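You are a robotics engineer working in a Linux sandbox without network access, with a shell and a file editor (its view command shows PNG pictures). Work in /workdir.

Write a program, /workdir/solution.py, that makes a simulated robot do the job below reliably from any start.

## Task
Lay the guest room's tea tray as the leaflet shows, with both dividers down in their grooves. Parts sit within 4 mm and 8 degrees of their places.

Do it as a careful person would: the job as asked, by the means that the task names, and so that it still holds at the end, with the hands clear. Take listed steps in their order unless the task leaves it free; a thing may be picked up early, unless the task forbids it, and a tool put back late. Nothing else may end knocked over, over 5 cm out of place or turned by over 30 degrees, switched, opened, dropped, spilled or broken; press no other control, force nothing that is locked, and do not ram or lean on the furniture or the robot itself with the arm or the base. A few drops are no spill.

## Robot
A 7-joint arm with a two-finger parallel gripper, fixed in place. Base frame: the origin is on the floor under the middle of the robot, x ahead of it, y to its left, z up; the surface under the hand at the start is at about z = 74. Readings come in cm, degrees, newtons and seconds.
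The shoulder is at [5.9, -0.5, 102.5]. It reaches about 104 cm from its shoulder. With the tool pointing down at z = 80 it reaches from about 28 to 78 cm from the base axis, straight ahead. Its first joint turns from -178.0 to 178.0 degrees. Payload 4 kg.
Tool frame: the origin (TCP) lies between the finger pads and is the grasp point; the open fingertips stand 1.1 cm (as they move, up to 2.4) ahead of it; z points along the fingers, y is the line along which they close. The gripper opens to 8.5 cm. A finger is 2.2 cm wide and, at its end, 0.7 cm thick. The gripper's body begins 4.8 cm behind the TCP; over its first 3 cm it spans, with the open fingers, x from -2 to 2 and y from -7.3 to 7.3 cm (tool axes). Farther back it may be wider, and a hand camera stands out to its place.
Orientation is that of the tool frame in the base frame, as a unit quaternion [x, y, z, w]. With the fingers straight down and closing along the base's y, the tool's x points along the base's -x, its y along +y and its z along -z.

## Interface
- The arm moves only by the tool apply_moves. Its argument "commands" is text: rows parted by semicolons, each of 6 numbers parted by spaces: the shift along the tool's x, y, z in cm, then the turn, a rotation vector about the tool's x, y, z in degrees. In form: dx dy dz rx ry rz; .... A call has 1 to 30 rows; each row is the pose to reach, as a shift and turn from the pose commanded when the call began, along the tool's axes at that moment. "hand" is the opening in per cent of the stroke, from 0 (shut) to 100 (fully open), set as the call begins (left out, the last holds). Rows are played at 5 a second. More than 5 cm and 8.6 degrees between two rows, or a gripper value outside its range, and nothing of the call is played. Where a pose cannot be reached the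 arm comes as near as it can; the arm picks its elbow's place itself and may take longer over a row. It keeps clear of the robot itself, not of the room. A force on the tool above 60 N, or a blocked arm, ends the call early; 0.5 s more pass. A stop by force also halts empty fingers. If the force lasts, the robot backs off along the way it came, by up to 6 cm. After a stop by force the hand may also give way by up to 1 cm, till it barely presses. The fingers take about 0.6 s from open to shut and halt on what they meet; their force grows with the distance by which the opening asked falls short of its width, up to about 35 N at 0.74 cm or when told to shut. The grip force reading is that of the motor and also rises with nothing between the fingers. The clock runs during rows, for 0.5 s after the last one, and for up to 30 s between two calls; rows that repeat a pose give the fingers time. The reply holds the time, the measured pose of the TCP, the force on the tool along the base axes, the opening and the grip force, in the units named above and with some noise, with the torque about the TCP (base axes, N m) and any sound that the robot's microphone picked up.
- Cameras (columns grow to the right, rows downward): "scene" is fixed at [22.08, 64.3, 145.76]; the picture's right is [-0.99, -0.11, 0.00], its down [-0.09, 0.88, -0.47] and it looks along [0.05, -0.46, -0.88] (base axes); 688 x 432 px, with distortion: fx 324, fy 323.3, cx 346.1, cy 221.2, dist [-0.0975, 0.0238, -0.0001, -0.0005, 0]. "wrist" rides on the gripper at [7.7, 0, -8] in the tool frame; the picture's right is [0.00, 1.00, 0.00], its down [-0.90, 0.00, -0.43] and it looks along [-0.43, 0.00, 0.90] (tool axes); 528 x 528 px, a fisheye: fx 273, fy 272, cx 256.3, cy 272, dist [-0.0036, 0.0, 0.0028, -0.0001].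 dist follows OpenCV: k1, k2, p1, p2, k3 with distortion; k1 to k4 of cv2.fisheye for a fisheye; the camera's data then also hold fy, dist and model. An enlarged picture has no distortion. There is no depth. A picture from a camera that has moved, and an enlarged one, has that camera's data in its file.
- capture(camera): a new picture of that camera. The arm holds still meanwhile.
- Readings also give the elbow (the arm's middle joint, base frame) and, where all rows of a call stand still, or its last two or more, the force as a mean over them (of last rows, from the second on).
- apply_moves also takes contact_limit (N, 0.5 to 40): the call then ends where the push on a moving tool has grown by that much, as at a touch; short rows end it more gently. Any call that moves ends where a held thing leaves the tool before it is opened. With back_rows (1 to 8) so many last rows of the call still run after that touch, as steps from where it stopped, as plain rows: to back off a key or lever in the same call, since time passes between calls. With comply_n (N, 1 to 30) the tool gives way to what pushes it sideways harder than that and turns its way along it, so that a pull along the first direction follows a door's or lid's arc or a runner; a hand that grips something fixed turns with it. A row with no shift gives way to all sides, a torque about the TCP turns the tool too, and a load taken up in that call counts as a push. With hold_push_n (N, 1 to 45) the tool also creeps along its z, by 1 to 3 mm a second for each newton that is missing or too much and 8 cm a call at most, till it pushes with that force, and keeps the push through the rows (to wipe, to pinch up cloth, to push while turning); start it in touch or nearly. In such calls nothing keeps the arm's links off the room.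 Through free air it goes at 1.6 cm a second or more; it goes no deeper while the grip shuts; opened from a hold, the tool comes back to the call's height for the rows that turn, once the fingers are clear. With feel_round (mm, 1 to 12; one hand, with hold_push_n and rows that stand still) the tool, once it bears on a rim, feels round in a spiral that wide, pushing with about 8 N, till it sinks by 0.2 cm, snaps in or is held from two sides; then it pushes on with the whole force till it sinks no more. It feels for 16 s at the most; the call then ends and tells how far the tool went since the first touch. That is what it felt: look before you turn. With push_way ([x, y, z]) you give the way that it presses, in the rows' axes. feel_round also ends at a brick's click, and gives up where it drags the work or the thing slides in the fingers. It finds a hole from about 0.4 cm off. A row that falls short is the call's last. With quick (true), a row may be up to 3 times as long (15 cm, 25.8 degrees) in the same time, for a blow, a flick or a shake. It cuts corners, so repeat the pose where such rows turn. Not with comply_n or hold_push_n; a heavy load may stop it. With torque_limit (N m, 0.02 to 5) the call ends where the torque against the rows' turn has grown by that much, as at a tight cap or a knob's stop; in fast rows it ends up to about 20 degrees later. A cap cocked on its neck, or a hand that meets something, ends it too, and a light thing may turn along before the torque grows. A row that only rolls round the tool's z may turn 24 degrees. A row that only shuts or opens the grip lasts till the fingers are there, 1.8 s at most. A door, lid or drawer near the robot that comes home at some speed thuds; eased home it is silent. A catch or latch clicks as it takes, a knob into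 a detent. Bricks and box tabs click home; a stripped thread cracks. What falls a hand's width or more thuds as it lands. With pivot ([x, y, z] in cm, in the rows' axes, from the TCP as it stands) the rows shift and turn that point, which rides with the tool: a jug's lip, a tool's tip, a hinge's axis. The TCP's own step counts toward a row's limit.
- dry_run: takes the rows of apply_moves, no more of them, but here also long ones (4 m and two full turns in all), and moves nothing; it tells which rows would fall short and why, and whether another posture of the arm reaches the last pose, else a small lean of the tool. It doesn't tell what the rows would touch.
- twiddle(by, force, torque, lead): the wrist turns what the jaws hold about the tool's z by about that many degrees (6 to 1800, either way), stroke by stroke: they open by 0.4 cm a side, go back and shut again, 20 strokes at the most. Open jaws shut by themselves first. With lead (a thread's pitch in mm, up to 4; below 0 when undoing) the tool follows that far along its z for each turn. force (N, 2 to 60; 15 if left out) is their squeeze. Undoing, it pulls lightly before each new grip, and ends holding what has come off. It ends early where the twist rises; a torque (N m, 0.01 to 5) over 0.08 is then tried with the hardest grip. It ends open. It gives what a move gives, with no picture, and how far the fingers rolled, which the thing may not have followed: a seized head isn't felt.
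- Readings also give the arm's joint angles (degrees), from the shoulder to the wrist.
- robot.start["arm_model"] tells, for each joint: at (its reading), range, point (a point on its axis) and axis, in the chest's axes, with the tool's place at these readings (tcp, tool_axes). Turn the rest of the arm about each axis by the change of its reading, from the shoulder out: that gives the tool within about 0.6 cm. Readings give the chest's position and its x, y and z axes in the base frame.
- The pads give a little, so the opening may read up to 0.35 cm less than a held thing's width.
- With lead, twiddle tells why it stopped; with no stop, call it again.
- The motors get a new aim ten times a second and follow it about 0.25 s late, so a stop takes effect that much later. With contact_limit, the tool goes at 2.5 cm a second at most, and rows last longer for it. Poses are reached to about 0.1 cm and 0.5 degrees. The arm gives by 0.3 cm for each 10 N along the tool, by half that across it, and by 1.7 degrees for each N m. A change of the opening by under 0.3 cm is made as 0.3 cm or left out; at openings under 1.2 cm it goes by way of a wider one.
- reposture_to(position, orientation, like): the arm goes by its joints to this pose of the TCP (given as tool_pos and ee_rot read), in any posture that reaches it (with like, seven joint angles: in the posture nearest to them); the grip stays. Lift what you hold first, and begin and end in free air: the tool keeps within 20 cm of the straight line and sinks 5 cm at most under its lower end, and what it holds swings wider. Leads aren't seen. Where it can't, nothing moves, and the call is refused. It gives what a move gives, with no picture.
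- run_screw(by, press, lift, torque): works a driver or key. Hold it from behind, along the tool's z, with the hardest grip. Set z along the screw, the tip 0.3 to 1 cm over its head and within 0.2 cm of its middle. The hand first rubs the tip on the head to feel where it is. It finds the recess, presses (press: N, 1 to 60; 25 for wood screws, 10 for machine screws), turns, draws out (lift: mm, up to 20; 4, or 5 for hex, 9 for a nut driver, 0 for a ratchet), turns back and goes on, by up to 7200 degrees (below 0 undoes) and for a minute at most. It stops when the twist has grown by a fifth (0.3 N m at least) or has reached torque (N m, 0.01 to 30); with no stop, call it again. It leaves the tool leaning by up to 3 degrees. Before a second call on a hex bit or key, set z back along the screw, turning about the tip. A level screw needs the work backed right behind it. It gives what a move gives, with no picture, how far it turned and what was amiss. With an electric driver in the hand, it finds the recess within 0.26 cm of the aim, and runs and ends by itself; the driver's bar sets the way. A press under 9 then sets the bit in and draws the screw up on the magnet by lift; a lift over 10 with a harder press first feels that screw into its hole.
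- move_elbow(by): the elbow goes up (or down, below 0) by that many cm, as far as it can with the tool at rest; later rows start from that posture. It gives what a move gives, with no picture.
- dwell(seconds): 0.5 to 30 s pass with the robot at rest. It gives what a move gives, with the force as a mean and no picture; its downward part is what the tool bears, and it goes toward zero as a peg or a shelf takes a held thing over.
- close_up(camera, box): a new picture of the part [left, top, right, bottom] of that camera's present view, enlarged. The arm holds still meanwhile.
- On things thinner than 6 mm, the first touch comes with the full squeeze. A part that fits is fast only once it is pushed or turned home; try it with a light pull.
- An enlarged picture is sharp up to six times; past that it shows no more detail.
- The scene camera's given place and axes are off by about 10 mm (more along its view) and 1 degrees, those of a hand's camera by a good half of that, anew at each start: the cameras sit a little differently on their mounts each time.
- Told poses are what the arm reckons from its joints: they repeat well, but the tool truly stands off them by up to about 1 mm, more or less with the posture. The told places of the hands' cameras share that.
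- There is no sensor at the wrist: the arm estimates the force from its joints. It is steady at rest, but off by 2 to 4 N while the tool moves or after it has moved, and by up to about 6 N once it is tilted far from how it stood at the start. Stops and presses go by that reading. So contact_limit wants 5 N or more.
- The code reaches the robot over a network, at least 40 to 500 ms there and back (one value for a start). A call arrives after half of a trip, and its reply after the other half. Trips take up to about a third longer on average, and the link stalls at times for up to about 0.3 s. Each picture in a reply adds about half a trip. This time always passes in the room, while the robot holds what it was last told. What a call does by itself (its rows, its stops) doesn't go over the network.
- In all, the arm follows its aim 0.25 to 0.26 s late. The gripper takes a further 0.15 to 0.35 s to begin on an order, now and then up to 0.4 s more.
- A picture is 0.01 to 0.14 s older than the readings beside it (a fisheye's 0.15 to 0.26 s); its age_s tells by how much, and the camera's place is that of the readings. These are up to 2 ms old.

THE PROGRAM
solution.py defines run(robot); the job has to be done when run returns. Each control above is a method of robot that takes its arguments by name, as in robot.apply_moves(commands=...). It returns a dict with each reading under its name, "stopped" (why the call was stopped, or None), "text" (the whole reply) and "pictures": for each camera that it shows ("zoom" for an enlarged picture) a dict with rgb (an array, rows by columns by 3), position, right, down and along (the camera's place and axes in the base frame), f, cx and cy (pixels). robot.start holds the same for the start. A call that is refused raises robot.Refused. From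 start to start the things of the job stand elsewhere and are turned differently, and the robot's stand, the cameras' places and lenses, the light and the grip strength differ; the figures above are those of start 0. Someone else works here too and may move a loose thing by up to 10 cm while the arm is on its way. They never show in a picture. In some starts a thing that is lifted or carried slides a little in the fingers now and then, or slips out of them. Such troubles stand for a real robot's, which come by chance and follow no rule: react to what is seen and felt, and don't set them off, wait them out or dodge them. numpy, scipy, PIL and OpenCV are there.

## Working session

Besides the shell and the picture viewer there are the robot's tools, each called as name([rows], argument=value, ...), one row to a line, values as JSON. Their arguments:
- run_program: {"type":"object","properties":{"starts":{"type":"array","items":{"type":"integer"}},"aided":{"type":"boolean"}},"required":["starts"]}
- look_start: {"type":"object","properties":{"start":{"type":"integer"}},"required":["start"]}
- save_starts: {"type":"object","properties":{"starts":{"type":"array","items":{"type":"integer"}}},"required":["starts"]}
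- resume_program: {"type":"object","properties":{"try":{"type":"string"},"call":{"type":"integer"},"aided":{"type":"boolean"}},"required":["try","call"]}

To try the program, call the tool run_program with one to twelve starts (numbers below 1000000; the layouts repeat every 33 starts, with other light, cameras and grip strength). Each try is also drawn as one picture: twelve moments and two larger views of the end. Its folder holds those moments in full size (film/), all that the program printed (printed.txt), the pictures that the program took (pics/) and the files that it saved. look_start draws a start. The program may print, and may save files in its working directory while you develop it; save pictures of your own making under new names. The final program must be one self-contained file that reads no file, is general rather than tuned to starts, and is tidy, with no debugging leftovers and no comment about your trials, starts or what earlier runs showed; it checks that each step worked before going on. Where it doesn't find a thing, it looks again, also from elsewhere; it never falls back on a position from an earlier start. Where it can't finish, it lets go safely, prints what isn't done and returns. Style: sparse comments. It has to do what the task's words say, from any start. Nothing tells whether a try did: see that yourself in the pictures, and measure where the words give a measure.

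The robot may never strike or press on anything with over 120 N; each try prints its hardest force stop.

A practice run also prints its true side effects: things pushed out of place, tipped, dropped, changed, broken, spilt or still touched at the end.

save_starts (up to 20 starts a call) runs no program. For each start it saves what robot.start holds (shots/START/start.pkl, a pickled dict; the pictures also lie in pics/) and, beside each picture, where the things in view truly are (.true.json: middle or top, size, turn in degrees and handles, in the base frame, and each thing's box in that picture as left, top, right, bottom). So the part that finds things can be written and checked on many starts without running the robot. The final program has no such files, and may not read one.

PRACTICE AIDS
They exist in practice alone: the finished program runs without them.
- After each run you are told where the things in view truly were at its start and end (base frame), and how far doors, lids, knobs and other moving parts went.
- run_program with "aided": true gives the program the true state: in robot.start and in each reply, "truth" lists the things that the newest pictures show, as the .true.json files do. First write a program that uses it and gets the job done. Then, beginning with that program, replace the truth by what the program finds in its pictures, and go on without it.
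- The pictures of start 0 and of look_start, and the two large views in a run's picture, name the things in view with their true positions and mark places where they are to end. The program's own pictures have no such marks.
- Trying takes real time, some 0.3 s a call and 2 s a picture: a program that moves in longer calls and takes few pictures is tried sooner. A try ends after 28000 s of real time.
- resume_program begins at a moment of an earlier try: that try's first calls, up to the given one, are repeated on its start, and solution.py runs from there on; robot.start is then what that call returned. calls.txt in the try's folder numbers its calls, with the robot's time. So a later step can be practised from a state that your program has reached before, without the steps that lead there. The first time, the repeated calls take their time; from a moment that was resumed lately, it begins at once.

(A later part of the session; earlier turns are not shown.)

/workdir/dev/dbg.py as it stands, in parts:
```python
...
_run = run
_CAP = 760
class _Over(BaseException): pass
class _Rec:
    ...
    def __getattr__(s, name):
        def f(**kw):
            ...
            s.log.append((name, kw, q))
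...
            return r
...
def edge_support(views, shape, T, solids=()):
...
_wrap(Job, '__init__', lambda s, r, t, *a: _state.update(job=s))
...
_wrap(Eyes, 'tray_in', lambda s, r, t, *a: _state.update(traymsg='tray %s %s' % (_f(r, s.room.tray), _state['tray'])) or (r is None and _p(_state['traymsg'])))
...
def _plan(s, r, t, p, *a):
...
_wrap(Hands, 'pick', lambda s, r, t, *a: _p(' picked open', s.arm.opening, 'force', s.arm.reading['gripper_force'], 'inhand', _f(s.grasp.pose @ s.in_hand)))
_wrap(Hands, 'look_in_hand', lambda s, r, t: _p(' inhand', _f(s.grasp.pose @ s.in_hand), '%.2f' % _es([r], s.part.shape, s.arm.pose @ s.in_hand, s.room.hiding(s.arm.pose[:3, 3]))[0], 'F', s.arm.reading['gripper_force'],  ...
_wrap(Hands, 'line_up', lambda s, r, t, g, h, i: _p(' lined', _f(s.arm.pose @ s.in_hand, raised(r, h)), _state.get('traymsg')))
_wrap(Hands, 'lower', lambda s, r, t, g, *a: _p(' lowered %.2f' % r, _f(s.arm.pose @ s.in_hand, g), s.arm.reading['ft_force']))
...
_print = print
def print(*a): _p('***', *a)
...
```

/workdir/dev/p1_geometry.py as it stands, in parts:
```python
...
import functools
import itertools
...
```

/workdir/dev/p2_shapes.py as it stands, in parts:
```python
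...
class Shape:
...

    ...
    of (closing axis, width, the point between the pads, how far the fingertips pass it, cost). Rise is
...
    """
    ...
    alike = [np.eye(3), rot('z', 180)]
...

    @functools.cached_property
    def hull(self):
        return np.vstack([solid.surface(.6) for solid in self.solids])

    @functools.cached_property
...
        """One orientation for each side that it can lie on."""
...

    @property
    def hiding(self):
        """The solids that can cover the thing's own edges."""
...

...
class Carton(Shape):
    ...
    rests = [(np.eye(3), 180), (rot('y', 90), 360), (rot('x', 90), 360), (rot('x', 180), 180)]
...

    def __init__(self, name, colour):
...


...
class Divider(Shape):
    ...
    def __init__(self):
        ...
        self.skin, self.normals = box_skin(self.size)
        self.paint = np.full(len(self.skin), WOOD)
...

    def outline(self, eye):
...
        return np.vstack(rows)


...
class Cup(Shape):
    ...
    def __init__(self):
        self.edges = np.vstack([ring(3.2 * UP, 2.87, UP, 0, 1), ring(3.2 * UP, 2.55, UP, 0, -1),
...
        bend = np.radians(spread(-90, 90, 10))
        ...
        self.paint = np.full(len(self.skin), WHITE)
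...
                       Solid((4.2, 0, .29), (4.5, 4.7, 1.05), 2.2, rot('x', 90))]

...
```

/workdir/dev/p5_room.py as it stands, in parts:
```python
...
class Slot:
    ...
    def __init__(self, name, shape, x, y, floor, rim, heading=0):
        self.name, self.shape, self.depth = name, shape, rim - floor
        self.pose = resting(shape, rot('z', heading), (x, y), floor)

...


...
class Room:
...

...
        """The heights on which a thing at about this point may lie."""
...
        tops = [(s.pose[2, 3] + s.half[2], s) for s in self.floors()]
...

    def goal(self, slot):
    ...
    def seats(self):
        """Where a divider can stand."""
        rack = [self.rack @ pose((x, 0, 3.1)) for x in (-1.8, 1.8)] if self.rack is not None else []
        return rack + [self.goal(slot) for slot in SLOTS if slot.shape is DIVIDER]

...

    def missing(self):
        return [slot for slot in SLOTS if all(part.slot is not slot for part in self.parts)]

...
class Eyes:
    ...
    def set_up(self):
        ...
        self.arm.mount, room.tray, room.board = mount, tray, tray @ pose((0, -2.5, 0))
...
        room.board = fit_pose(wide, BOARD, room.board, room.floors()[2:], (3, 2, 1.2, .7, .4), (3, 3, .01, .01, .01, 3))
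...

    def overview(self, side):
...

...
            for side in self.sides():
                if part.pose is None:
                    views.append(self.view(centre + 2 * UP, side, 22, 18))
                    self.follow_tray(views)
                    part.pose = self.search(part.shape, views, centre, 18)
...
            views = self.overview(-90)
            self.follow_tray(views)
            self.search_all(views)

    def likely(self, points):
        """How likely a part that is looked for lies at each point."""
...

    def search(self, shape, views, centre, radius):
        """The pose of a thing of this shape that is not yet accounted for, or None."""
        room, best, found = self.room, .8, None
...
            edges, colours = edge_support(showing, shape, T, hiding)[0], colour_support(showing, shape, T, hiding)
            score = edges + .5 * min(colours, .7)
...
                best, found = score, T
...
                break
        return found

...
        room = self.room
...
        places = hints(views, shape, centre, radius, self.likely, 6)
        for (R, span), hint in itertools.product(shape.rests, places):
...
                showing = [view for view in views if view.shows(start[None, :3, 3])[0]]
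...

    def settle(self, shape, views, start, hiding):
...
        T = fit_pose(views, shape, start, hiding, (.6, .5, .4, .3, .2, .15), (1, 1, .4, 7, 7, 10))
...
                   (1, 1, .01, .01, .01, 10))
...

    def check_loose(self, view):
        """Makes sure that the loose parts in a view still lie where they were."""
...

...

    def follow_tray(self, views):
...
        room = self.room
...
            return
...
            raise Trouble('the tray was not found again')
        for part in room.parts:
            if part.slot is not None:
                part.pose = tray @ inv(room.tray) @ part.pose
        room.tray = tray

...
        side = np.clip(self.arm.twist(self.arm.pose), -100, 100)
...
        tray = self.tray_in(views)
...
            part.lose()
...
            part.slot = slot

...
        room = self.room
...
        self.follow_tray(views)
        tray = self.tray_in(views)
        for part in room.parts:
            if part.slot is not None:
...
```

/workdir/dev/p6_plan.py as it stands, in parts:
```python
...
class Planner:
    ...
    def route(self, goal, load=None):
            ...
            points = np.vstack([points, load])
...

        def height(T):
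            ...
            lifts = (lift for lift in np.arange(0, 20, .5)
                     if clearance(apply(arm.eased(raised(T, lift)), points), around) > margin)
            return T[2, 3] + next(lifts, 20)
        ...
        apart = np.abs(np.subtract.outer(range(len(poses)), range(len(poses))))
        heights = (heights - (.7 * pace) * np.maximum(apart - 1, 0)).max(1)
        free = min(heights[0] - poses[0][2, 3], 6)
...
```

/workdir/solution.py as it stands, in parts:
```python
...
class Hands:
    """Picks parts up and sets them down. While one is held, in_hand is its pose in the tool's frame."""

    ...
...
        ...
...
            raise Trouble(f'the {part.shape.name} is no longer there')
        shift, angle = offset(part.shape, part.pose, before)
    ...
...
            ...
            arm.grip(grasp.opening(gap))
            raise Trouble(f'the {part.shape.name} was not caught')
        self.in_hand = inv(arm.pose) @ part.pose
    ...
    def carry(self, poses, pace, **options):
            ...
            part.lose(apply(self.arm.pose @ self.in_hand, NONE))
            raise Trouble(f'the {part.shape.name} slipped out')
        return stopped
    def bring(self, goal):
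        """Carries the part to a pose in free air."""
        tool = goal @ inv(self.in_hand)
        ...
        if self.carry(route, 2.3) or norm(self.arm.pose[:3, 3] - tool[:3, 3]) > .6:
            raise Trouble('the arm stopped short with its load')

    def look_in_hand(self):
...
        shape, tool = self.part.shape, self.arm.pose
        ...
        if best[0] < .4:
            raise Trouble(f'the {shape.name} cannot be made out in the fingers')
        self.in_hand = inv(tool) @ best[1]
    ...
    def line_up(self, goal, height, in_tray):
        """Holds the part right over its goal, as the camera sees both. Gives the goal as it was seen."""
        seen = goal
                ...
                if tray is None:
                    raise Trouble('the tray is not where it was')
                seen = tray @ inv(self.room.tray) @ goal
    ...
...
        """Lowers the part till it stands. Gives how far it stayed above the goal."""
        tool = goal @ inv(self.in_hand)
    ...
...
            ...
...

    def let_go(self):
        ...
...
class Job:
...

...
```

View /tmp/a.png

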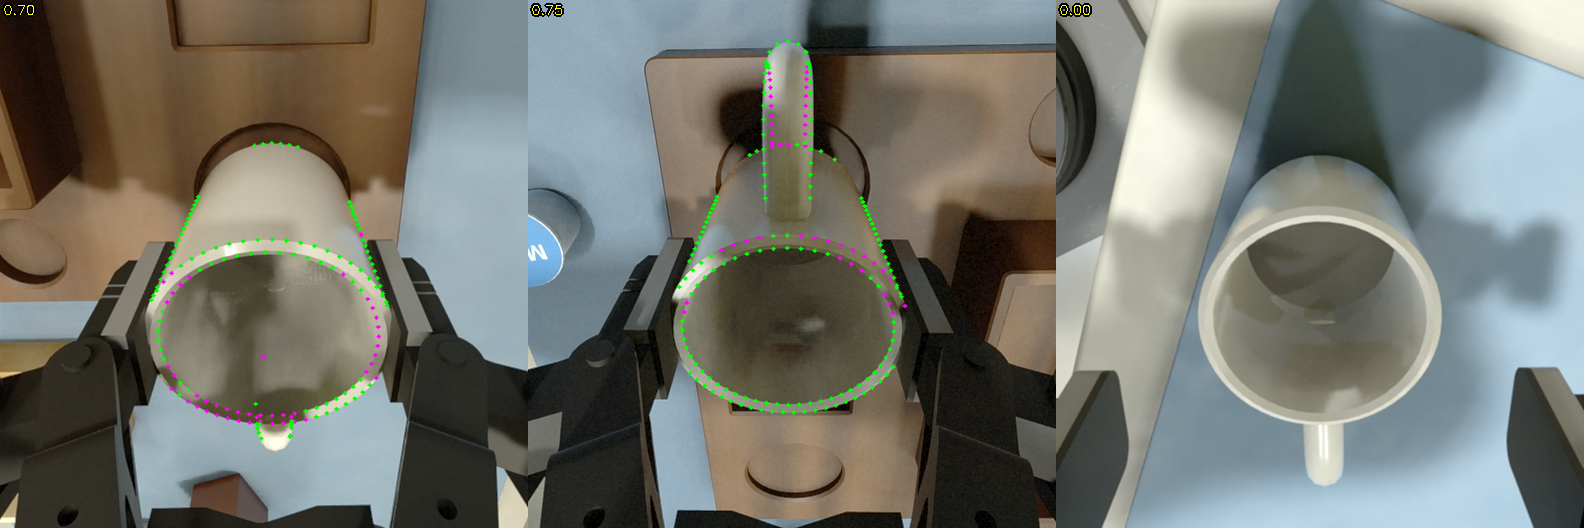

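```bash
cd /workdir; python3 - <<'E'
def sub(path, pairs):
    s=open(path).read()
    for a,b in pairs:
        assert s.count(a)==1,(path,a,s.count(a))
        s=s.replace(a,b)
    open(path,'w').write(s)
def between(path,a,b,new):
    s=open(path).read(); i=s.index(a); k=s.index(b,i) if b else len(s)
    open(path,'w').write(s[:i]+new+s[k:])
sub('dev/p2_shapes.py',[
("""        self.solids = [Solid(.2 * UP, (5.6, 5.6, 6), 2.8),
""","""        self.solids = [Solid(.2 * UP, (5.6, 5.6, 6), 2.8), Solid(-2.9 * UP, (5.2, 5.2, .6), 2.6),
"""),
("ring(-2.95 * UP, 2.64, -UP, 1)])","ring(-2.95 * UP, 2.64, -UP, 1.8)])"),
("""    holds = [(axis, width, z * UP, 1.3, cost + extra) for axis, width, cost in ((ACROSS, 4.6, 0), (ALONG, 3.4, 5))
             for z, extra in ((2.7, 0), (0, 10), (-2.7, 20))]
    rise = 5.
""","""    holds = [(axis, width, z * UP, bite, cost + extra) for axis, width, cost in ((ACROSS, 4.6, 0), (ALONG, 3.4, 5))
             for z, bite, extra in ((2.5, 1.3, 0), (2.3, .6, 8), (0, 1.3, 10), (-2.3, .6, 20))]
    rise, squeeze = 5., .33
"""),
("    rise, cell = 2., .2\n","    rise, squeeze, cell = 2., .25, .2\n"),
("""how far it has to move straight up to come free. Cell is the fineness with which it is searched for.""",
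 """how far it has to move straight up to come free, squeeze how far under its width the fingers are sent,
    and cell the fineness with which it is searched for."""),
("""        self.paint = np.full(len(self.skin), WOOD)
        self.solids = [Solid(NONE, self.size)]
""","""        self.paint = np.full(len(self.skin), WOOD)
        self.solids = [Solid(NONE, self.size[::-1], .4, rot('y', 90))]

    def outline(self, eye):
        rows = [super().outline(eye)]
        for corner, sign in itertools.product(grid([0], [-2.4, 2.4], [-2.1, 2.1]), (-1, 1)):
            out = sign * unit(np.cross(ALONG, eye - corner))
            if (out * corner)[1:].min() > 0:
                rows.append(line(corner + .4 * out - .1 * ALONG, corner + .4 * out + .1 * ALONG, NONE, NONE, NONE, .07, 0))
        return np.vstack(rows)
"""),
])
sub('dev/p5_room.py',[
("""        views = self.overview(-90)
        room.board = fit_pose(views, BOARD,""","""        wide = self.overview(-90)
        self.arm.mount, room.tray = calibrate(views + wide, TRAY_SHAPE, tray)
        room.board = fit_pose(wide, BOARD,"""),
("""(3, 3, .01, .01, .01, 3))
        self.search_all(views)
""","""(3, 3, .01, .01, .01, 3))
        self.search_all(wide)
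"""),
("""    def floor_at(self, point):
        tops = [(s.pose[2, 3] + s.half[2], s) for s in self.floors()]
        return max(top for top, s in tops if s.distance(np.array([*point[:2], top])) < .01)
""","""    def floors_at(self, point, doubt=1.2):
        \"\"\"The heights on which a thing at about this point may lie.\"\"\"
        around = np.vstack([NONE, doubt * circle(1, 1)]) + point * [1, 1, 0]
        tops = [(s.pose[2, 3] + s.half[2], s) for s in self.floors()]
        return set(np.max([np.where(s.distance(around + top * UP) < .01, top, 0) for top, s in tops], 0))
"""),
("""        rack = [self.rack @ pose((x, 0, 3.1)) for x in (-1.8, 1.8)] if self.rack is not None else []
        return rack + [self.goal(slot) for slot in SLOTS if slot.shape is DIVIDER]
""","""        rack = [self.rack @ pose((x, 0, 3.1)) for x in (-1.8, 1.8)] if self.rack is not None else []
        return rack + [self.goal(slot) for slot in SLOTS if slot.shape is DIVIDER]
"""),
])
between('dev/p5_room.py','    def find_lost(self):','    def likely(','''    def find_lost(self, needed):
        """Looks for newly lost parts where they were last seen, then everywhere; so too for a needed shape."""
        fresh = [part for part in self.lost() if part.last_seen is not None]
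        for part in fresh:
            views, centre, part.last_seen = [], np.array([*part.last_seen[:2], TOP]), None
            for side in self.sides():
                if part.pose is None:
                    views.append(self.view(centre + 2 * UP, side, 22, 18))
                    self.follow_tray(views)
                    part.pose = self.search(part.shape, views, centre, 18)
        if any(part.pose is None for part in fresh) or not self.room.loose(needed):
            views = self.overview(-90)
            self.follow_tray(views)
            self.search_all(views)

''')
between('dev/p5_room.py','    def search(self, shape','    def check_loose(','''    def search(self, shape, views, centre, radius):
        """The pose of a thing of this shape that is not yet accounted for, or None."""
        room, best, found = self.room, .8, None
        for showing, T in self.guesses(shape, views, centre, radius):
            hiding = room.hiding(T[:3, 3])
            T = self.settle(shape, showing, T, hiding)
            edges, colours = edge_support(showing, shape, T, hiding)[0], colour_support(showing, shape, T, hiding)
            score = edges + .5 * min(colours, .7)
            if score > best and edges > .55 and colours > .25 and clearance(T[None, :3, 3], room.part_solids()) > .5:
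                best, found = score, T
            elif best > 1.08:
                break
        return found

    def guesses(self, shape, views, centre, radius):
        """Poses that are worth a closer look, the likeliest first, each with the views that show it."""
        room = self.room
        for lift, seat in itertools.product((0, .7, 1.4, 2.1, 2.8), room.seats() if shape is DIVIDER else ()):
            yield views, raised(seat, lift)
        places = hints(views, shape, centre, radius, self.likely, 6)
        for (R, span), hint in itertools.product(shape.rests, places):
            for floor in room.floors_at(hint, 2):
                start = resting(shape, R, hint, floor)
                showing = [view for view in views if view.shows(start[None, :3, 3])[0]]
                for _, T in sweep(showing, shape, start, span, room.hiding(hint)) if showing else ():
                    yield showing, T

    def settle(self, shape, views, start, hiding):
        """Fits a thing that lies about. Where it sits in a seat or lies level, it is set exactly so."""
        T = fit_pose(views, shape, start, hiding, (.6, .5, .4, .3, .2, .15), (1, 1, .4, 7, 7, 10))
        starts = [(resting(shape, nudged(T, np.r_[NONE, np.degrees(np.cross(T[:3, :3] @ R[2], UP))])[:3, :3], T[:3, 3], floor),
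                   (1, 1, .01, .01, .01, 10))
                  for R in shape.levels for floor in self.room.floors_at(T[:3, 3], .8) if T[2, :3] @ R[2] > .99]
        if shape is DIVIDER:
            starts += [(seat @ pose(R=R), (.05, .05, .02, .2, .2, .3)) for seat in self.room.seats() for R in shape.alike]
        best = edge_support(views, shape, T, hiding)[0] - .05, T
        for level, spreads in starts:
            if norm(level[:3, 3] - T[:3, 3]) < 1.1 and norm(turn_of(level[:3, :3] @ T[:3, :3].T)) < 9:
                level = fit_pose(views, shape, level, hiding, (.4, .3, .2, .15), spreads)
                best = max(best, (edge_support(views, shape, level, hiding)[0], level), key=lambda fit: fit[0])
        return best[1]

    def refit(self, part, views):
        """Renews a part's pose from views that show it. It is lost where the last does not confirm it."""
        hiding = self.room.hiding(part.pose[:3, 3], part)
        T = self.settle(part.shape, views, part.pose, hiding)
        if edge_support(views[-1:], part.shape, T, hiding)[0] < .5:
            part.lose()
        else:
            part.pose = T
        return part.pose is not None

''')
between('dev/p5_room.py','    def follow_tray(self',None,'''    def follow_tray(self, views):
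        """Finds the tray again if the views show that it was moved; the parts on it went along."""
        room = self.room
        tray = self.tray_in(views, reaches=(.8, .5, .3, .2))
        if tray is not None and norm(tray[:3, 3] - room.tray[:3, 3]) < .45:
            return
        views = [self.view(apply(room.tray, UP), side, 28, 26, 3) for side in self.sides()]
        guesses = (self.spot_tray(view, room.tray[:3, 3]) for view in views)
        guess = next((guess for guess in guesses if guess is not None), room.tray)
        tray = fit_pose(views, TRAY_SHAPE, guess, (), (.8, .5, .3, .2), (1, 1, .01, .01, .01, 3))
        if edge_support(views, TRAY_SHAPE, tray)[0] < .35:
            raise Trouble('the tray was not found again')
        for part in room.parts:
            if part.slot is not None:
                part.pose = tray @ inv(room.tray) @ part.pose
        room.tray = tray

    def inspect(self, part, slot):
        """Measures a part against its slot from two sides, and counts it as laid where it sits well."""
        room, shape, goal = self.room, part.shape, self.room.goal(slot)
        side = np.clip(self.arm.twist(self.arm.pose), -100, 100)
        views = [self.view(goal[:3, 3], s, 14, 8, -2.5) for s in (side, side - np.copysign(110, side))]
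        hiding = room.hiding(goal[:3, 3], part)
        fits = [fit_pose(views, shape, start, hiding, (.5, .4, .3, .2, .15, .1), (.3, .3, .3, 5, 5, 5))
                for start in (part.pose, goal)]
        support, part.pose = max(((edge_support(views, shape, T, hiding)[0], T) for T in fits), key=lambda fit: fit[0])
        part.slot = None
        tray = self.tray_in(views)
        if support < .5:
            part.lose()
        elif tray is not None and slot.holds(inv(tray) @ part.pose):
            part.slot = slot

    def review(self):
        """Looks over the laid tray, and inspects again whatever does not seem to sit as it did."""
        room = self.room
        views = [self.view(apply(room.tray, (x, 0, 4)), side, 19, 13) for x, side in ((-7, 70), (0, 0), (7, -70))]
        self.follow_tray(views)
        tray = self.tray_in(views)
        for part in room.parts:
            if part.slot is not None:
                hiding = room.hiding(part.pose[:3, 3], part)
                T = fit_pose(views, part.shape, part.pose, hiding, (.4, .3, .2, .15), (.3, .3, .05, 1, 1, 5))
                if tray is None or edge_support(views, part.shape, T, hiding)[0] < .45 or not part.slot.holds(inv(tray) @ T):
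                    self.inspect(part, part.slot)
''')
sub('dev/p5_room.py',[
("""        self.pose = resting(shape, rot('z', heading), (x, y), floor)
""","""        self.pose = resting(shape, rot('z', heading), (x, y), floor)

    def holds(self, T):
        off = T[:3, 3] - self.pose[:3, 3]
        return norm(off[:2]) < .26 and abs(off[2]) < .33 and offset(self.shape, T, self.pose)[1] < 4.5
"""),
("""    def missing(self):
""","""    def loose(self, shape):
        return [p for p in self.parts if p.shape is shape and p.slot is None and p.pose is not None]

    def missing(self):
"""),
])
sub('dev/p2_shapes.py',[
("""    @property
    def hiding(self):""","""    @functools.cached_property
    def levels(self):
        \"\"\"One orientation for each side that it can lie on.\"\"\"
        turns = [R @ alike for R, _ in self.rests for alike in self.alike]
        return list({tuple(R[2].round(2) + 0): R for R in turns}.values())

    @property
    def hiding(self):"""),
])
sub('dev/p6_plan.py',[
("""        heights = np.where([load is None and T[2, 3] > TOP + 15 for T in poses], [T[2, 3] for T in poses], heights)
""",""),
("""around) > .95)""","""around) > margin)"""),
("""        poses = [arm.pose] + arm.way_to(goal, 4.4 if load is None else 2.2)
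""","""        pace, margin = (4.4, 1.) if load is None else (2.2, 1.45)
        poses = [arm.pose] + arm.way_to(goal, pace)
"""),
("(1.5 if load is not None else 3.) * np.maximum","(.7 * pace) * np.maximum"),
])
E
cat > dev/p7_task.py <<'E'


# ---------------------------------------------------------------- the job

HOVER = 1.5
TRIES_A_SLOT, TRIES_IN_ALL = 7, 32


class Hands:
    """Picks parts up and sets them down. While one is held, in_hand is its pose in the tool's frame."""

    def __init__(self, arm, room, planner, eyes):
        self.arm, self.room, self.planner, self.eyes = arm, room, planner, eyes
        self.part = self.grasp = self.in_hand = self.origin = None

    def hover(self, part, grasp, gap, views):
        """Looks at the part from just over its grasp. Gives whether that grasp still suits."""
        arm, before = self.arm, part.pose
        arm.grip(grasp.opening(gap))
        above = part.pose @ backed(grasp.pose, 5.5)
        arm.move(self.planner.route(arm.eased(backed(above, 5))) + [above])
        views.append(self.eyes.look(part.pose[:3, 3], 7))
        if not self.eyes.refit(part, views):
            raise Trouble(f'the {part.shape.name} is no longer there')
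        shift, angle = offset(part.shape, part.pose, before)
        cost = self.planner.cost_at(part.pose @ grasp.pose, grasp, gap, self.room.floors(), self.room.things(part))
        return shift < .8 and angle < 10 and cost < np.inf

    def pick(self, part, grasp, gap):
        arm, goal = self.arm, part.pose @ grasp.pose
        arm.move([backed(goal, 4.5)])
        arm.move([goal], .5, contact_limit=7)
        for squeeze in (part.shape.squeeze, part.shape.squeeze + .33):
            if not arm.squeezes:
                arm.grip(grasp.width - squeeze)
        if not arm.squeezes or abs(arm.opening - grasp.width) > .7:
            arm.grip(grasp.opening(gap))
            raise Trouble(f'the {part.shape.name} was not caught')
        self.in_hand = inv(arm.pose) @ part.pose
        self.in_hand[1, 3] = inv(grasp.pose)[1, 3]
        self.part, self.grasp, self.origin = part, grasp, part.pose
        part.lose()

    def carry(self, poses, pace, **options):
        stopped = self.arm.follow(poses, pace, **options)
        if not self.arm.squeezes:
            part, self.part = self.part, None
            part.lose(apply(self.arm.pose @ self.in_hand, NONE))
            raise Trouble(f'the {part.shape.name} slipped out')
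        return stopped

    def bring(self, goal):
        """Carries the part to a pose in free air."""
        tool = goal @ inv(self.in_hand)
        route = self.planner.route(tool, apply(self.in_hand, self.part.shape.hull))
        if self.carry(route, 2.3) or norm(self.arm.pose[:3, 3] - tool[:3, 3]) > .6:
            raise Trouble('the arm stopped short with its load')

    def look_in_hand(self):
        """Measures how the part sits in the fingers, where it may have slid or swung. Gives the view."""
        shape, tool = self.part.shape, self.arm.pose
        view = self.eyes.look(apply(tool @ self.in_hand, -UP), 7.5)
        hiding, best = self.room.hiding(tool[:3, 3]), (0, None)
        pads = pose((tip_ahead(self.grasp.width) - 1) * UP)
        spreads = (.6, .2, .6, 3, 8, 4) if self.grasp.width > 1 else (.05, .05, .2, .4, 1, .4)
        for swing, slide in itertools.product((0, 10, -10, 22, -22), (0, .7, 1.4)):
            start = raised(tool @ pads @ pose(R=rot('y', swing)) @ inv(pads) @ self.in_hand, -slide)
            T = fit_pose([view], shape, start, hiding, (.6, .5, .4, .3, .2, .15, .1), spreads, tool[:3, :3])
            support = edge_support([view], shape, T, hiding)[0] - .04 * bool(swing or slide)
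            best = max(best, (support, T), key=lambda fit: fit[0])
            if best[0] > .78:
                break
        if best[0] < .4:
            raise Trouble(f'the {shape.name} cannot be made out in the fingers')
        self.in_hand = inv(tool) @ best[1]
        return view

    def line_up(self, goal, height, in_tray):
        """Holds the part right over its goal, as the camera sees both. Gives the goal as it was seen."""
        seen = goal
        for _ in range(4):
            view = self.look_in_hand()
            held = self.arm.pose @ self.in_hand
            if in_tray:
                tray = self.eyes.tray_in([view], placed(self.part.shape.solids, held))
                if tray is None:
                    raise Trouble('the tray is not where it was')
                seen = tray @ inv(self.room.tray) @ goal
            if self.part.shape is POT:
                seen = seen @ pose(R=rot('z', turn_of(seen[:3, :3].T @ held[:3, :3])[2]))
            shift, angle = offset(self.part.shape, held, raised(seen, height))
            self.carry([raised(seen, height) @ inv(self.in_hand)], .6)
            if shift < .35 and angle < 3:
                break
        return seen

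    def lower(self, goal):
        """Lowers the part till it stands. Gives how far it stayed above the goal."""
        tool = goal @ inv(self.in_hand)
        if not self.carry([raised(tool, .5)], .35, contact_limit=6):
            self.carry([raised(tool, -.08)], .12, contact_limit=6)
        return self.arm.pose[2, 3] - tool[2, 3]

    def release(self):
        arm, part = self.arm, self.part
        part.pose, self.part = arm.pose @ self.in_hand, None
        arm.grip(self.grasp.opening(TIGHT_GAP))
        self.withdraw()

    def withdraw(self):
        arm = self.arm
        arm.follow([backed(arm.pose, 4), arm.eased(backed(arm.pose, 8))], 1.5)

    def put(self, goal, depth, in_tray):
        """Sets the part down at a goal that lies depth below the rim around it."""
        height = HOVER + depth
        self.bring(raised(goal, height))
        for aside in (0, 0, .2, -.2):
            seen = self.line_up(goal, height, in_tray)
            left = self.lower(seen @ pose(aside * ACROSS))
            if left < .25 or not in_tray or aside and left < depth - 1:
                return self.release()
            self.carry([raised(self.arm.pose, height - left)], 1)
        raise Trouble(f'the {self.part.shape.name} does not go down')

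    def let_go(self):
        """Ends whatever the hand was doing: a held part is set down where it came from."""
        if self.part is None:
            return self.withdraw()
        with contextlib.suppress(Trouble):
            return self.put(self.origin, self.part.shape.rise - HOVER, False)
        if self.part is not None:
            self.arm.follow([raised(self.arm.pose, -15)], .25, contact_limit=6)
            self.release()


class Job:
    def __init__(self, robot):
        self.arm, self.room = Arm(robot), Room()
        self.planner = Planner(self.arm, self.room)
        self.eyes = Eyes(self.arm, self.room, self.planner)
        self.hands = Hands(self.arm, self.room, self.planner, self.eyes)

    def part_for(self, slot):
        """The loose part that makes for the shortest ways, for this slot and its twin."""
        parts = self.room.loose(slot.shape)
        slots = [slot] + [s for s in self.room.missing() if s.shape is slot.shape and s is not slot]
        if not parts:
            raise Trouble(f'no {slot.shape.name} was found')
        return min(itertools.permutations(parts), key=lambda order: sum(
            norm(p.pose[:3, 3] - self.room.goal(s)[:3, 3]) ** .9 for p, s in zip(order, slots)))[0]

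    def lay(self, slot):
        """Brings a part to the slot, or else to where it can be taken better."""
        eyes, hands, planner = self.eyes, self.hands, self.planner
        eyes.find_lost(slot.shape)
        part = self.part_for(slot)
        if slot.holds(inv(self.room.tray) @ part.pose):
            eyes.inspect(part, slot)
            if part.slot is slot or part.pose is None:
                return
        views = [eyes.view(part.pose[:3, 3], eyes.sides()[0], 21, 17)]
        eyes.follow_tray(views)
        lost = eyes.lost()
        eyes.check_loose(views[0])
        if eyes.lost() != lost:
            raise Trouble('something has been moved')
        for _ in range(3):
            _, grasp, gap, goal = planner.into(part, part.pose, slot)
            direct = grasp is not None
            if not direct:
                _, grasp, gap, goal = planner.stopover(part, slot)
            if grasp is None:
                raise Trouble(f'the {part.shape.name} cannot be taken where it lies')
            if hands.hover(part, grasp, gap, views):
                break
        else:
            raise Trouble(f'the pictures disagree on the {part.shape.name}')
        hands.pick(part, grasp, gap)
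        hands.put(goal, slot.depth if direct else 0, direct)
        if direct:
            eyes.inspect(part, slot)

    def do(self):
        self.eyes.set_up()
        tries, reviewed = collections.Counter(), False
        while sum(tries.values()) < TRIES_IN_ALL:
            slot = next((slot for slot in self.room.missing() if tries[slot] < TRIES_A_SLOT), None)
            if slot is None and reviewed:
                break
            tries[slot] += 1
            try:
                self.lay(slot) if slot else self.eyes.review()
                reviewed = slot is None
            except Trouble as trouble:
                print(f'{slot.name if slot else "last look"}: {trouble}')
                self.hands.let_go()


def run(robot):
    job = Job(robot)
    try:
        job.do()
    except Trouble as trouble:
        print(trouble)
    missing = job.room.missing()
    print('Not done: ' + ', '.join(slot.name for slot in missing) if missing else 'The tray is laid.')
E
sed -i 's/^import functools/import collections\nimport contextlib\nimport functools/' dev/p1_geometry.py
python3 - <<'E'
s=open('/workdir/dev/dbg.py').read()
s=s.replace("lambda s, r, t, p, sl, v: _p(' INSPECT'","lambda s, r, t, p, sl: _p(' INSPECT'")
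s=s.replace("r['stopped'], r.get('ft_force'))","r['stopped'][:60], r.get('ft_force'), r.get('gripper_force'), r.get('opening'))\n            if 'sound' in r.get('text', ''): _p('   SOUND', [l for l in r['text'].split(chr(10)) if 'sound' in l])")
s=s.replace("_state[shape.name] = '%.2f/%d' % r; _state['last'] = (views, shape, T, solids); return r","_state.setdefault('all', {})[T.tobytes()] = _state[shape.name] = '%.2f/%d' % r; _state['last'] = _state['last ' + shape.name] = (views, shape, T, solids); return r\ndef _sup(T): return None if T is None else _state['all'].get(T.tobytes())")
s=s.replace("_f(p.pose, s.room.goal(sl)), _state[p.shape.name]","_f(p.pose, s.room.goal(sl)), _sup(p.pose) or _state[p.shape.name]")
s=s.replace("_f(s.grasp.pose @ s.in_hand), _state[s.part.shape.name]","_f(s.grasp.pose @ s.in_hand), '%.2f' % _es([r], s.part.shape, s.arm.pose @ s.in_hand, s.room.hiding(s.arm.pose[:3, 3]))[0], 'F', s.arm.reading['gripper_force']")
s=s.replace("_print = print","_wrap(Eyes, 'review', lambda s, r, t: _p('review', _state['traymsg']))\n_print = print")
s=s.replace("_CAP = 800","_CAP = 760")
open('/workdir/dev/dbg.py','w').write(s)
E
dev/build.sh dev; python3 /tmp/fake.py >/dev/null; cut -c1-170 /tmp/trace.txt | head -32; python3 /tmp/t3.py 5 7 9 10 12 13 14
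```

```text
1552 solution.py
 22   104  search rack [-22.54 7.50 -0.00 | 0.0 -0.0 179.9] 0.85 0.91 0.5s
 22   104  search divider [-24.34 7.50 3.09 | 0.0 -0.0 179.9] 0.92 0.72 0.1s
 22   104  search divider [-20.74 7.50 3.08 | -0.0 -0.0 179.9] 0.88 0.62 0.1s
 22   104  search tea carton [32.08 -4.19 4.40 | 0.0 0.0 67.8] 0.89 0.96 0.5s
 22   104  search coffee carton [-34.01 -1.71 4.40 | 0.0 -0.0 175.2] 0.91 0.97 0.5s
 22   104  search sugar carton [24.67 -1.09 4.40 | 0.0 0.0 102.1] 0.90 0.99 0.6s
 22   104  search milk pot [-24.88 14.81 0.30 | 5.5 -5.2 44.9] 0.89 0.85 0.6s
 22   104  search milk pot [23.10 -14.07 1.25 | 0.0 0.0 45.0] 0.80 0.87 0.6s
 22   104  search biscuit carton [32.06 -11.46 0.90 | 0.0 -0.0 139.3] 0.92 0.84 0.6s
 22   104  search biscuit carton [-34.38 6.94 0.90 | 0.0 0.0 104.9] 0.88 0.81 0.7s
 22   104  search cup [23.64 8.24 3.19 | -0.0 0.0 -29.9] 0.91 1.00 0.8s
 22   104  search cup [-21.42 -5.99 3.20 | 0.0 -0.0 175.2] 0.92 0.91 0.8s
 22   104 setup [37.61 34.71 74.90 | 0.0 -0.0 -45.0] mount [-0.27 0.23 0.12 | 0.2 -0.3 0.0] board [-0.05 -2.51 -0.00 | -0.0 0.0 -0.1] rack [-22.54 7.50 -0.00 | 0.0 -0.0 1
 24   112  plan divider cost 8 w 5.6 gap 0.90 lean 0 0 twist 67 85 to [-2.60 5.80 4.50 | 0.0 0.0 180.0] 0.0s
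 27   128  refit divider [-20.74 7.48 3.09 | -0.0 0.0 179.9] 0.85/64
 30   152  picked open 5.346500000000001 force 20 inhand [-0.00 0.00 0.00 | -0.0 -0.0 -0.0]
 32   160  inhand [0.06 0.11 -0.45 | -0.1 0.2 -0.1] 0.89 F 20 0.1s
 34   168  inhand [0.04 0.09 -0.85 | -0.4 1.1 -0.1] 0.90 F 20 0.1s
 36   176  inhand [0.06 0.09 -1.21 | -0.6 1.8 0.1] 0.89 F 20 0.0s
 38   184  inhand [-1.22 0.10 -2.36 | 0.6 21.9 0.3] 0.71 F 20 0.2s
 39   192  lined [0.00 -0.00 -0.00 | 0.0 -0.0 0.0] tray [-0.07 -0.04 -0.00 | 0.0 -0.0 -0.1] 0.78/446
 41   208  lowered -0.08 [0.00 0.00 -0.08 | 0.0 -0.0 0.0] [0.0, 0.0, 0.0]
 47   240  INSPECT left divider BAD [-0.18 -0.13 -0.23 | 1.1 5.7 179.6] 0.63/89 tray [-0.01 -0.05 0.01 | 0.0 -0.0 -0.1] 0.75/457
 49   248  plan divider cost 22 w 5.6 gap 0.90 lean 5 0 twist -99 -95 to [-2.60 5.80 4.50 | 0.0 0.0 180.0] 0.1s
 52   264  refit divider [-2.86 5.62 4.28 | 4.3 2.5 178.1] 0.63/82
 55   288  picked open 5.346500000000001 force 20 inhand [0.00 0.00 0.00 | -0.0 -0.0 -0.0]
 59   312  inhand [0.87 -0.20 -0.31 | -1.5 -22.4 0.6] 0.69 F 20 0.2s
 61   320 *** left divider: the divider cannot be made out in the fingers
 64   336  inhand [0.84 -0.32 -0.60 | -3.1 -29.1 1.1] 0.80 F 20 0.0s
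 73   392  plan divider cost 8 w 5.6 gap 0.90 lean 0 0 twist 64 85 to [-2.60 5.80 4.50 | 0.0 0.0 180.0] 0.0s
 76   408  refit divider None 0.00/0
 76   408 *** left divider: the divider is no longer there
{'name': 'coffee stick carton', 'centre': [28.1, 67.0, 75.7], 'size': [3.4, 4.6, 8.8], 'yaw': 115.0, 'tilt': 90, 'foot_top_z': [74.0, 77.4]}
5 div 8 w5.6 l0,0 | div 8 w5.6 l0,0 | tea 1 w4.6 l0,0 | cofSTOP 110 w4.6 l8,8 3.7s | sug 4 w4.6 l0,0 | mil 0 w3.8 l0,0 | mil 0 w3.8 l0,0 | bis 6 w3.0 l0,0 | bis 14 w6.2 l0,0 | cup 6 w5.7 l0,0 | cup 2 w5.7 l0,0
7 div 8 w5.6 l0,0 | div 8 w5.6 l0,0 | tea 2 w4.6 l0,0 | cofSTOP 39 w3.4 l23,23 5.7s | sug 2 w4.6 l0,0 | mil 0 w3.8 l0,0 | mil 0 w3.8 l0,0 | bis 7 w3.0 l0,0 | bis 14 w6.2 l0,0 | cup 3 w5.7 l0,0 | cup 28 w5.7 l8,8
9 div 8 w5.6 l0,0 | div 22 w5.6 l8,8 | tea 2 w4.6 l0,0 | cof 41 w4.6 l23,23 | sug 2 w4.6 l0,0 | mil 0 w3.8 l0,0 | mil 0 w3.8 l0,0 | bis 5 w3.0 l0,0 | bisSTOP 62 w3.0 l30,30 6.5s | cup 2 w5.7 l0,0 | cup 12 w5.7 l8,8
10 div 43 w5.6 l0,0 | div 25 w5.6 l0,0 | tea 26 w3.4 l8,8 | cof 0 w4.6 l0,0 | sug 10 w4.6 l8,8 | mil 0 w3.8 l0,0 | mil 9 w3.8 l8,8 | bis 6 w3.0 l0,0 | bis 11 w6.2 l0,0 | cup 7 w5.7 l0,0 | cup 58 w5.7 l30,30
12 div 56 w5.6 l23,23 | div 50 w0.4 l8,8 | tea 1 w4.6 l0,0 | cof 2 w4.6 l0,0 | sug 0 w4.6 l0,0 | mil 0 w3.8 l0,0 | mil 0 w3.8 l0,0 | bis 8 w3.0 l0,0 | bis 11 w6.2 l0,0 | cup 7 w5.7 l0,0 | cup 17 w5.7 l8,8
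13 div 33 w5.6 l8,8 | div 41 w0.4 l0,0 | tea 3 w4.6 l0,0 | cof 3 w4.6 l0,0 | sug 1 w4.6 l0,0 | mil 0 w3.8 l0,0 | mil 0 w3.8 l0,0 | bis 5 w3.0 l0,0 | bis 13 w6.2 l0,0 | cup 5 w5.7 l0,0 | cup 21 w5.7 l8,8
14 div 8 w5.6 l0,0 | div 35 w5.6 l0,0 | tea 11 w4.6 l8,8 | cof 2 w4.6 l0,0 | sug 3 w4.6 l0,0 | mil 0 w3.8 l0,0 | mil 1 w3.8 l0,0 | bis 8 w3.0 l0,0 | bis 14 w6.2 l0,0 | cup 6 w5.7 l0,0 | cup 4 w5.7 l0,0
```

```bash
cd /workdir && ls dev runs | head -80 && wc -l dev/p*.py solution.py && cat dev/build.sh && cat dev/dbg.py
```

```text
dev:
base.py
build.sh
cal_all.py
data.py
dbg.py
e1.py
e2.py
e3.py
e4.py
fit0.py
lib.py
p1_geometry.py
p2_shapes.py
p3_vision.py
p4_arm.py
p5_room.py
p6_plan.py
p7_task.py
pics.py
replay.py
util.py
x1.py

runs:
001_start0
003_start5
004_start4
005_start1
005_start10
005_start12
005_start2
005_start3
005_start5
005_start6
005_start8
006_start0
007_start0
007_start10
007_start2
008_start0
008_start1
008_start10
008_start12
008_start13
008_start2
008_start3
008_start4
008_start6
   125 dev/p1_geometry.py
   266 dev/p2_shapes.py
   296 dev/p3_vision.py
   148 dev/p4_arm.py
   329 dev/p5_room.py
   118 dev/p6_plan.py
   207 dev/p7_task.py
     6 dev/pics.py
  1552 solution.py
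  3047 total
#!/bin/bash
cd /workdir; cat dev/p[0-9]_*.py > solution.py
[ "$1" = final ] || cat dev/dbg.py >> solution.py
[ -n "$2" ] && cat $2 >> solution.py
python3 -m py_compile solution.py && wc -l solution.py


import pickle as _pk, time as _tm, traceback as _tb
_run = run
_CAP = 760
class _Over(BaseException): pass
class _Rec:
    def __init__(s, robot):
        s.r = robot; s.start = robot.start; s.Refused = robot.Refused; s.log = [('start', {}, robot.start)]
    def __getattr__(s, name):
        def f(**kw):
            if _state['job'] and _state['job'].arm.reading['time'] > _CAP: raise _Over()
            r = getattr(s.r, name)(**kw)
            q = dict(r); q['pictures'] = {k: dict(p, rgb=cv2.imencode('.png', p['rgb'], [cv2.IMWRITE_PNG_COMPRESSION, 1])[1]) for k, p in r['pictures'].items()}
            s.log.append((name, kw, q))
            if r.get('stopped'): _p('   STOP', r['stopped'][:60], r.get('ft_force'), r.get('gripper_force'), r.get('opening'))
            if 'sound' in r.get('text', ''): _p('   SOUND', [l for l in r['text'].split(chr(10)) if 'sound' in l])
            return r
        return f
_state = {'job': None, 'rec': None, 'lines': []}
def _p(*a):
    j = _state['job']
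    _state['lines'].append('%3d %5.0f ' % (len(_state['rec'].log) - 1, j.arm.reading['time'] if j else 0) + ' '.join(str(x) for x in a))
def _f(T, ref=None):
    if T is None: return None
    if ref is not None: T = inv(ref) @ T
    return '[%.2f %.2f %.2f | %.1f %.1f %.1f]' % (*T[:3, 3], *Rotation.from_matrix(T[:3, :3]).as_euler('xyz', degrees=True))
def _wrap(cls, name, after):
    old = getattr(cls, name)
    def new(self, *a, **k):
        t = _tm.process_time(); r = old(self, *a, **k); after(self, r, _tm.process_time() - t, *a); return r
    setattr(cls, name, new)
_es = edge_support
def edge_support(views, shape, T, solids=()):
    r = _es(views, shape, T, solids); _state.setdefault('all', {})[T.tobytes()] = _state[shape.name] = '%.2f/%d' % r; _state['last'] = _state['last ' + shape.name] = (views, shape, T, solids); return r
def _sup(T): return None if T is None else _state['all'].get(T.tobytes())
_wrap(Job, '__init__', lambda s, r, t, *a: _state.update(job=s))
_wrap(Eyes, 'set_up', lambda s, r, t: _p('setup', _f(s.room.tray), 'mount', _f(s.arm.mount), 'board', _f(s.room.board, s.room.tray), 'rack', _f(s.room.rack, s.room.tray)))
_wrap(Eyes, 'search', lambda s, r, t, sh, *a: _p(' search', sh.name, _f(r, s.room.tray), r is not None and '%.2f %.2f' % (_es(a[0], sh, r, s.room.hiding(r[:3, 3]))[0], colour_support(a[0], sh, r, s.room.hiding(r[:3, 3]))), '%.1fs' % t))
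_wrap(Eyes, 'refit', lambda s, r, t, p, v: (len(v) > 1 or not r) and _p(' refit', p.shape.name, _f(p.pose, s.room.tray), _state[p.shape.name]))
_wrap(Eyes, 'tray_in', lambda s, r, t, *a: _state.update(traymsg='tray %s %s' % (_f(r, s.room.tray), _state['tray'])) or (r is None and _p(_state['traymsg'])))
_wrap(Eyes, 'inspect', lambda s, r, t, p, sl: _p(' INSPECT', sl.name, 'OK' if p.slot else 'BAD', _f(p.pose, s.room.goal(sl)), _sup(p.pose) or _state[p.shape.name], _state['traymsg']))
def _plan(s, r, t, p, *a):
    if r[1] is None: return _p(' plan none %.1fs' % t)
    A, B = p.pose @ r[1].pose, r[3] @ r[1].pose
    _p(' plan', p.shape.name, 'cost %.0f w %.1f gap %.2f' % (r[0], r[1].width, r[2]), 'lean %.0f %.0f twist %.0f %.0f' % (angle_between(A[:3, 2], -UP), angle_between(B[:3, 2], -UP), s.arm.twist(A), s.arm.twist(B)), 'to', _f(r[3], s.room.tray), '%.1fs' % t)
_wrap(Planner, 'into', lambda s, r, t, p, st, sl: st is p.pose and _plan(s, r, t, p))
_wrap(Planner, 'stopover', _plan)
_wrap(Hands, 'pick', lambda s, r, t, *a: _p(' picked open', s.arm.opening, 'force', s.arm.reading['gripper_force'], 'inhand', _f(s.grasp.pose @ s.in_hand)))
_wrap(Hands, 'look_in_hand', lambda s, r, t: _p(' inhand', _f(s.grasp.pose @ s.in_hand), '%.2f' % _es([r], s.part.shape, s.arm.pose @ s.in_hand, s.room.hiding(s.arm.pose[:3, 3]))[0], 'F', s.arm.reading['gripper_force'], '%.1fs' % t))
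_wrap(Hands, 'line_up', lambda s, r, t, g, h, i: _p(' lined', _f(s.arm.pose @ s.in_hand, raised(r, h)), _state.get('traymsg')))
_wrap(Hands, 'lower', lambda s, r, t, g, *a: _p(' lowered %.2f' % r, _f(s.arm.pose @ s.in_hand, g), s.arm.reading['ft_force']))
_wrap(Eyes, 'review', lambda s, r, t: _p('review', _state['traymsg']))
_print = print
def print(*a): _p('***', *a)
def run(robot):
    rec = _state['rec'] = _Rec(robot); _state['lines'].clear()
    try: _run(rec)
    except _Over: _p('*** time cap')
    except Exception: _p(_tb.format_exc())
    if type(robot).__name__ != 'Replay':
        _pk.dump(rec.log, open('log.pkl', 'wb')); open('trace.txt', 'w').write('\n'.join(_state['lines']) + '\n')
        _print('\n'.join(l for l in _state['lines'] if '***' in l or 'Traceback' in l or 'BAD' in l)[-700:])
```

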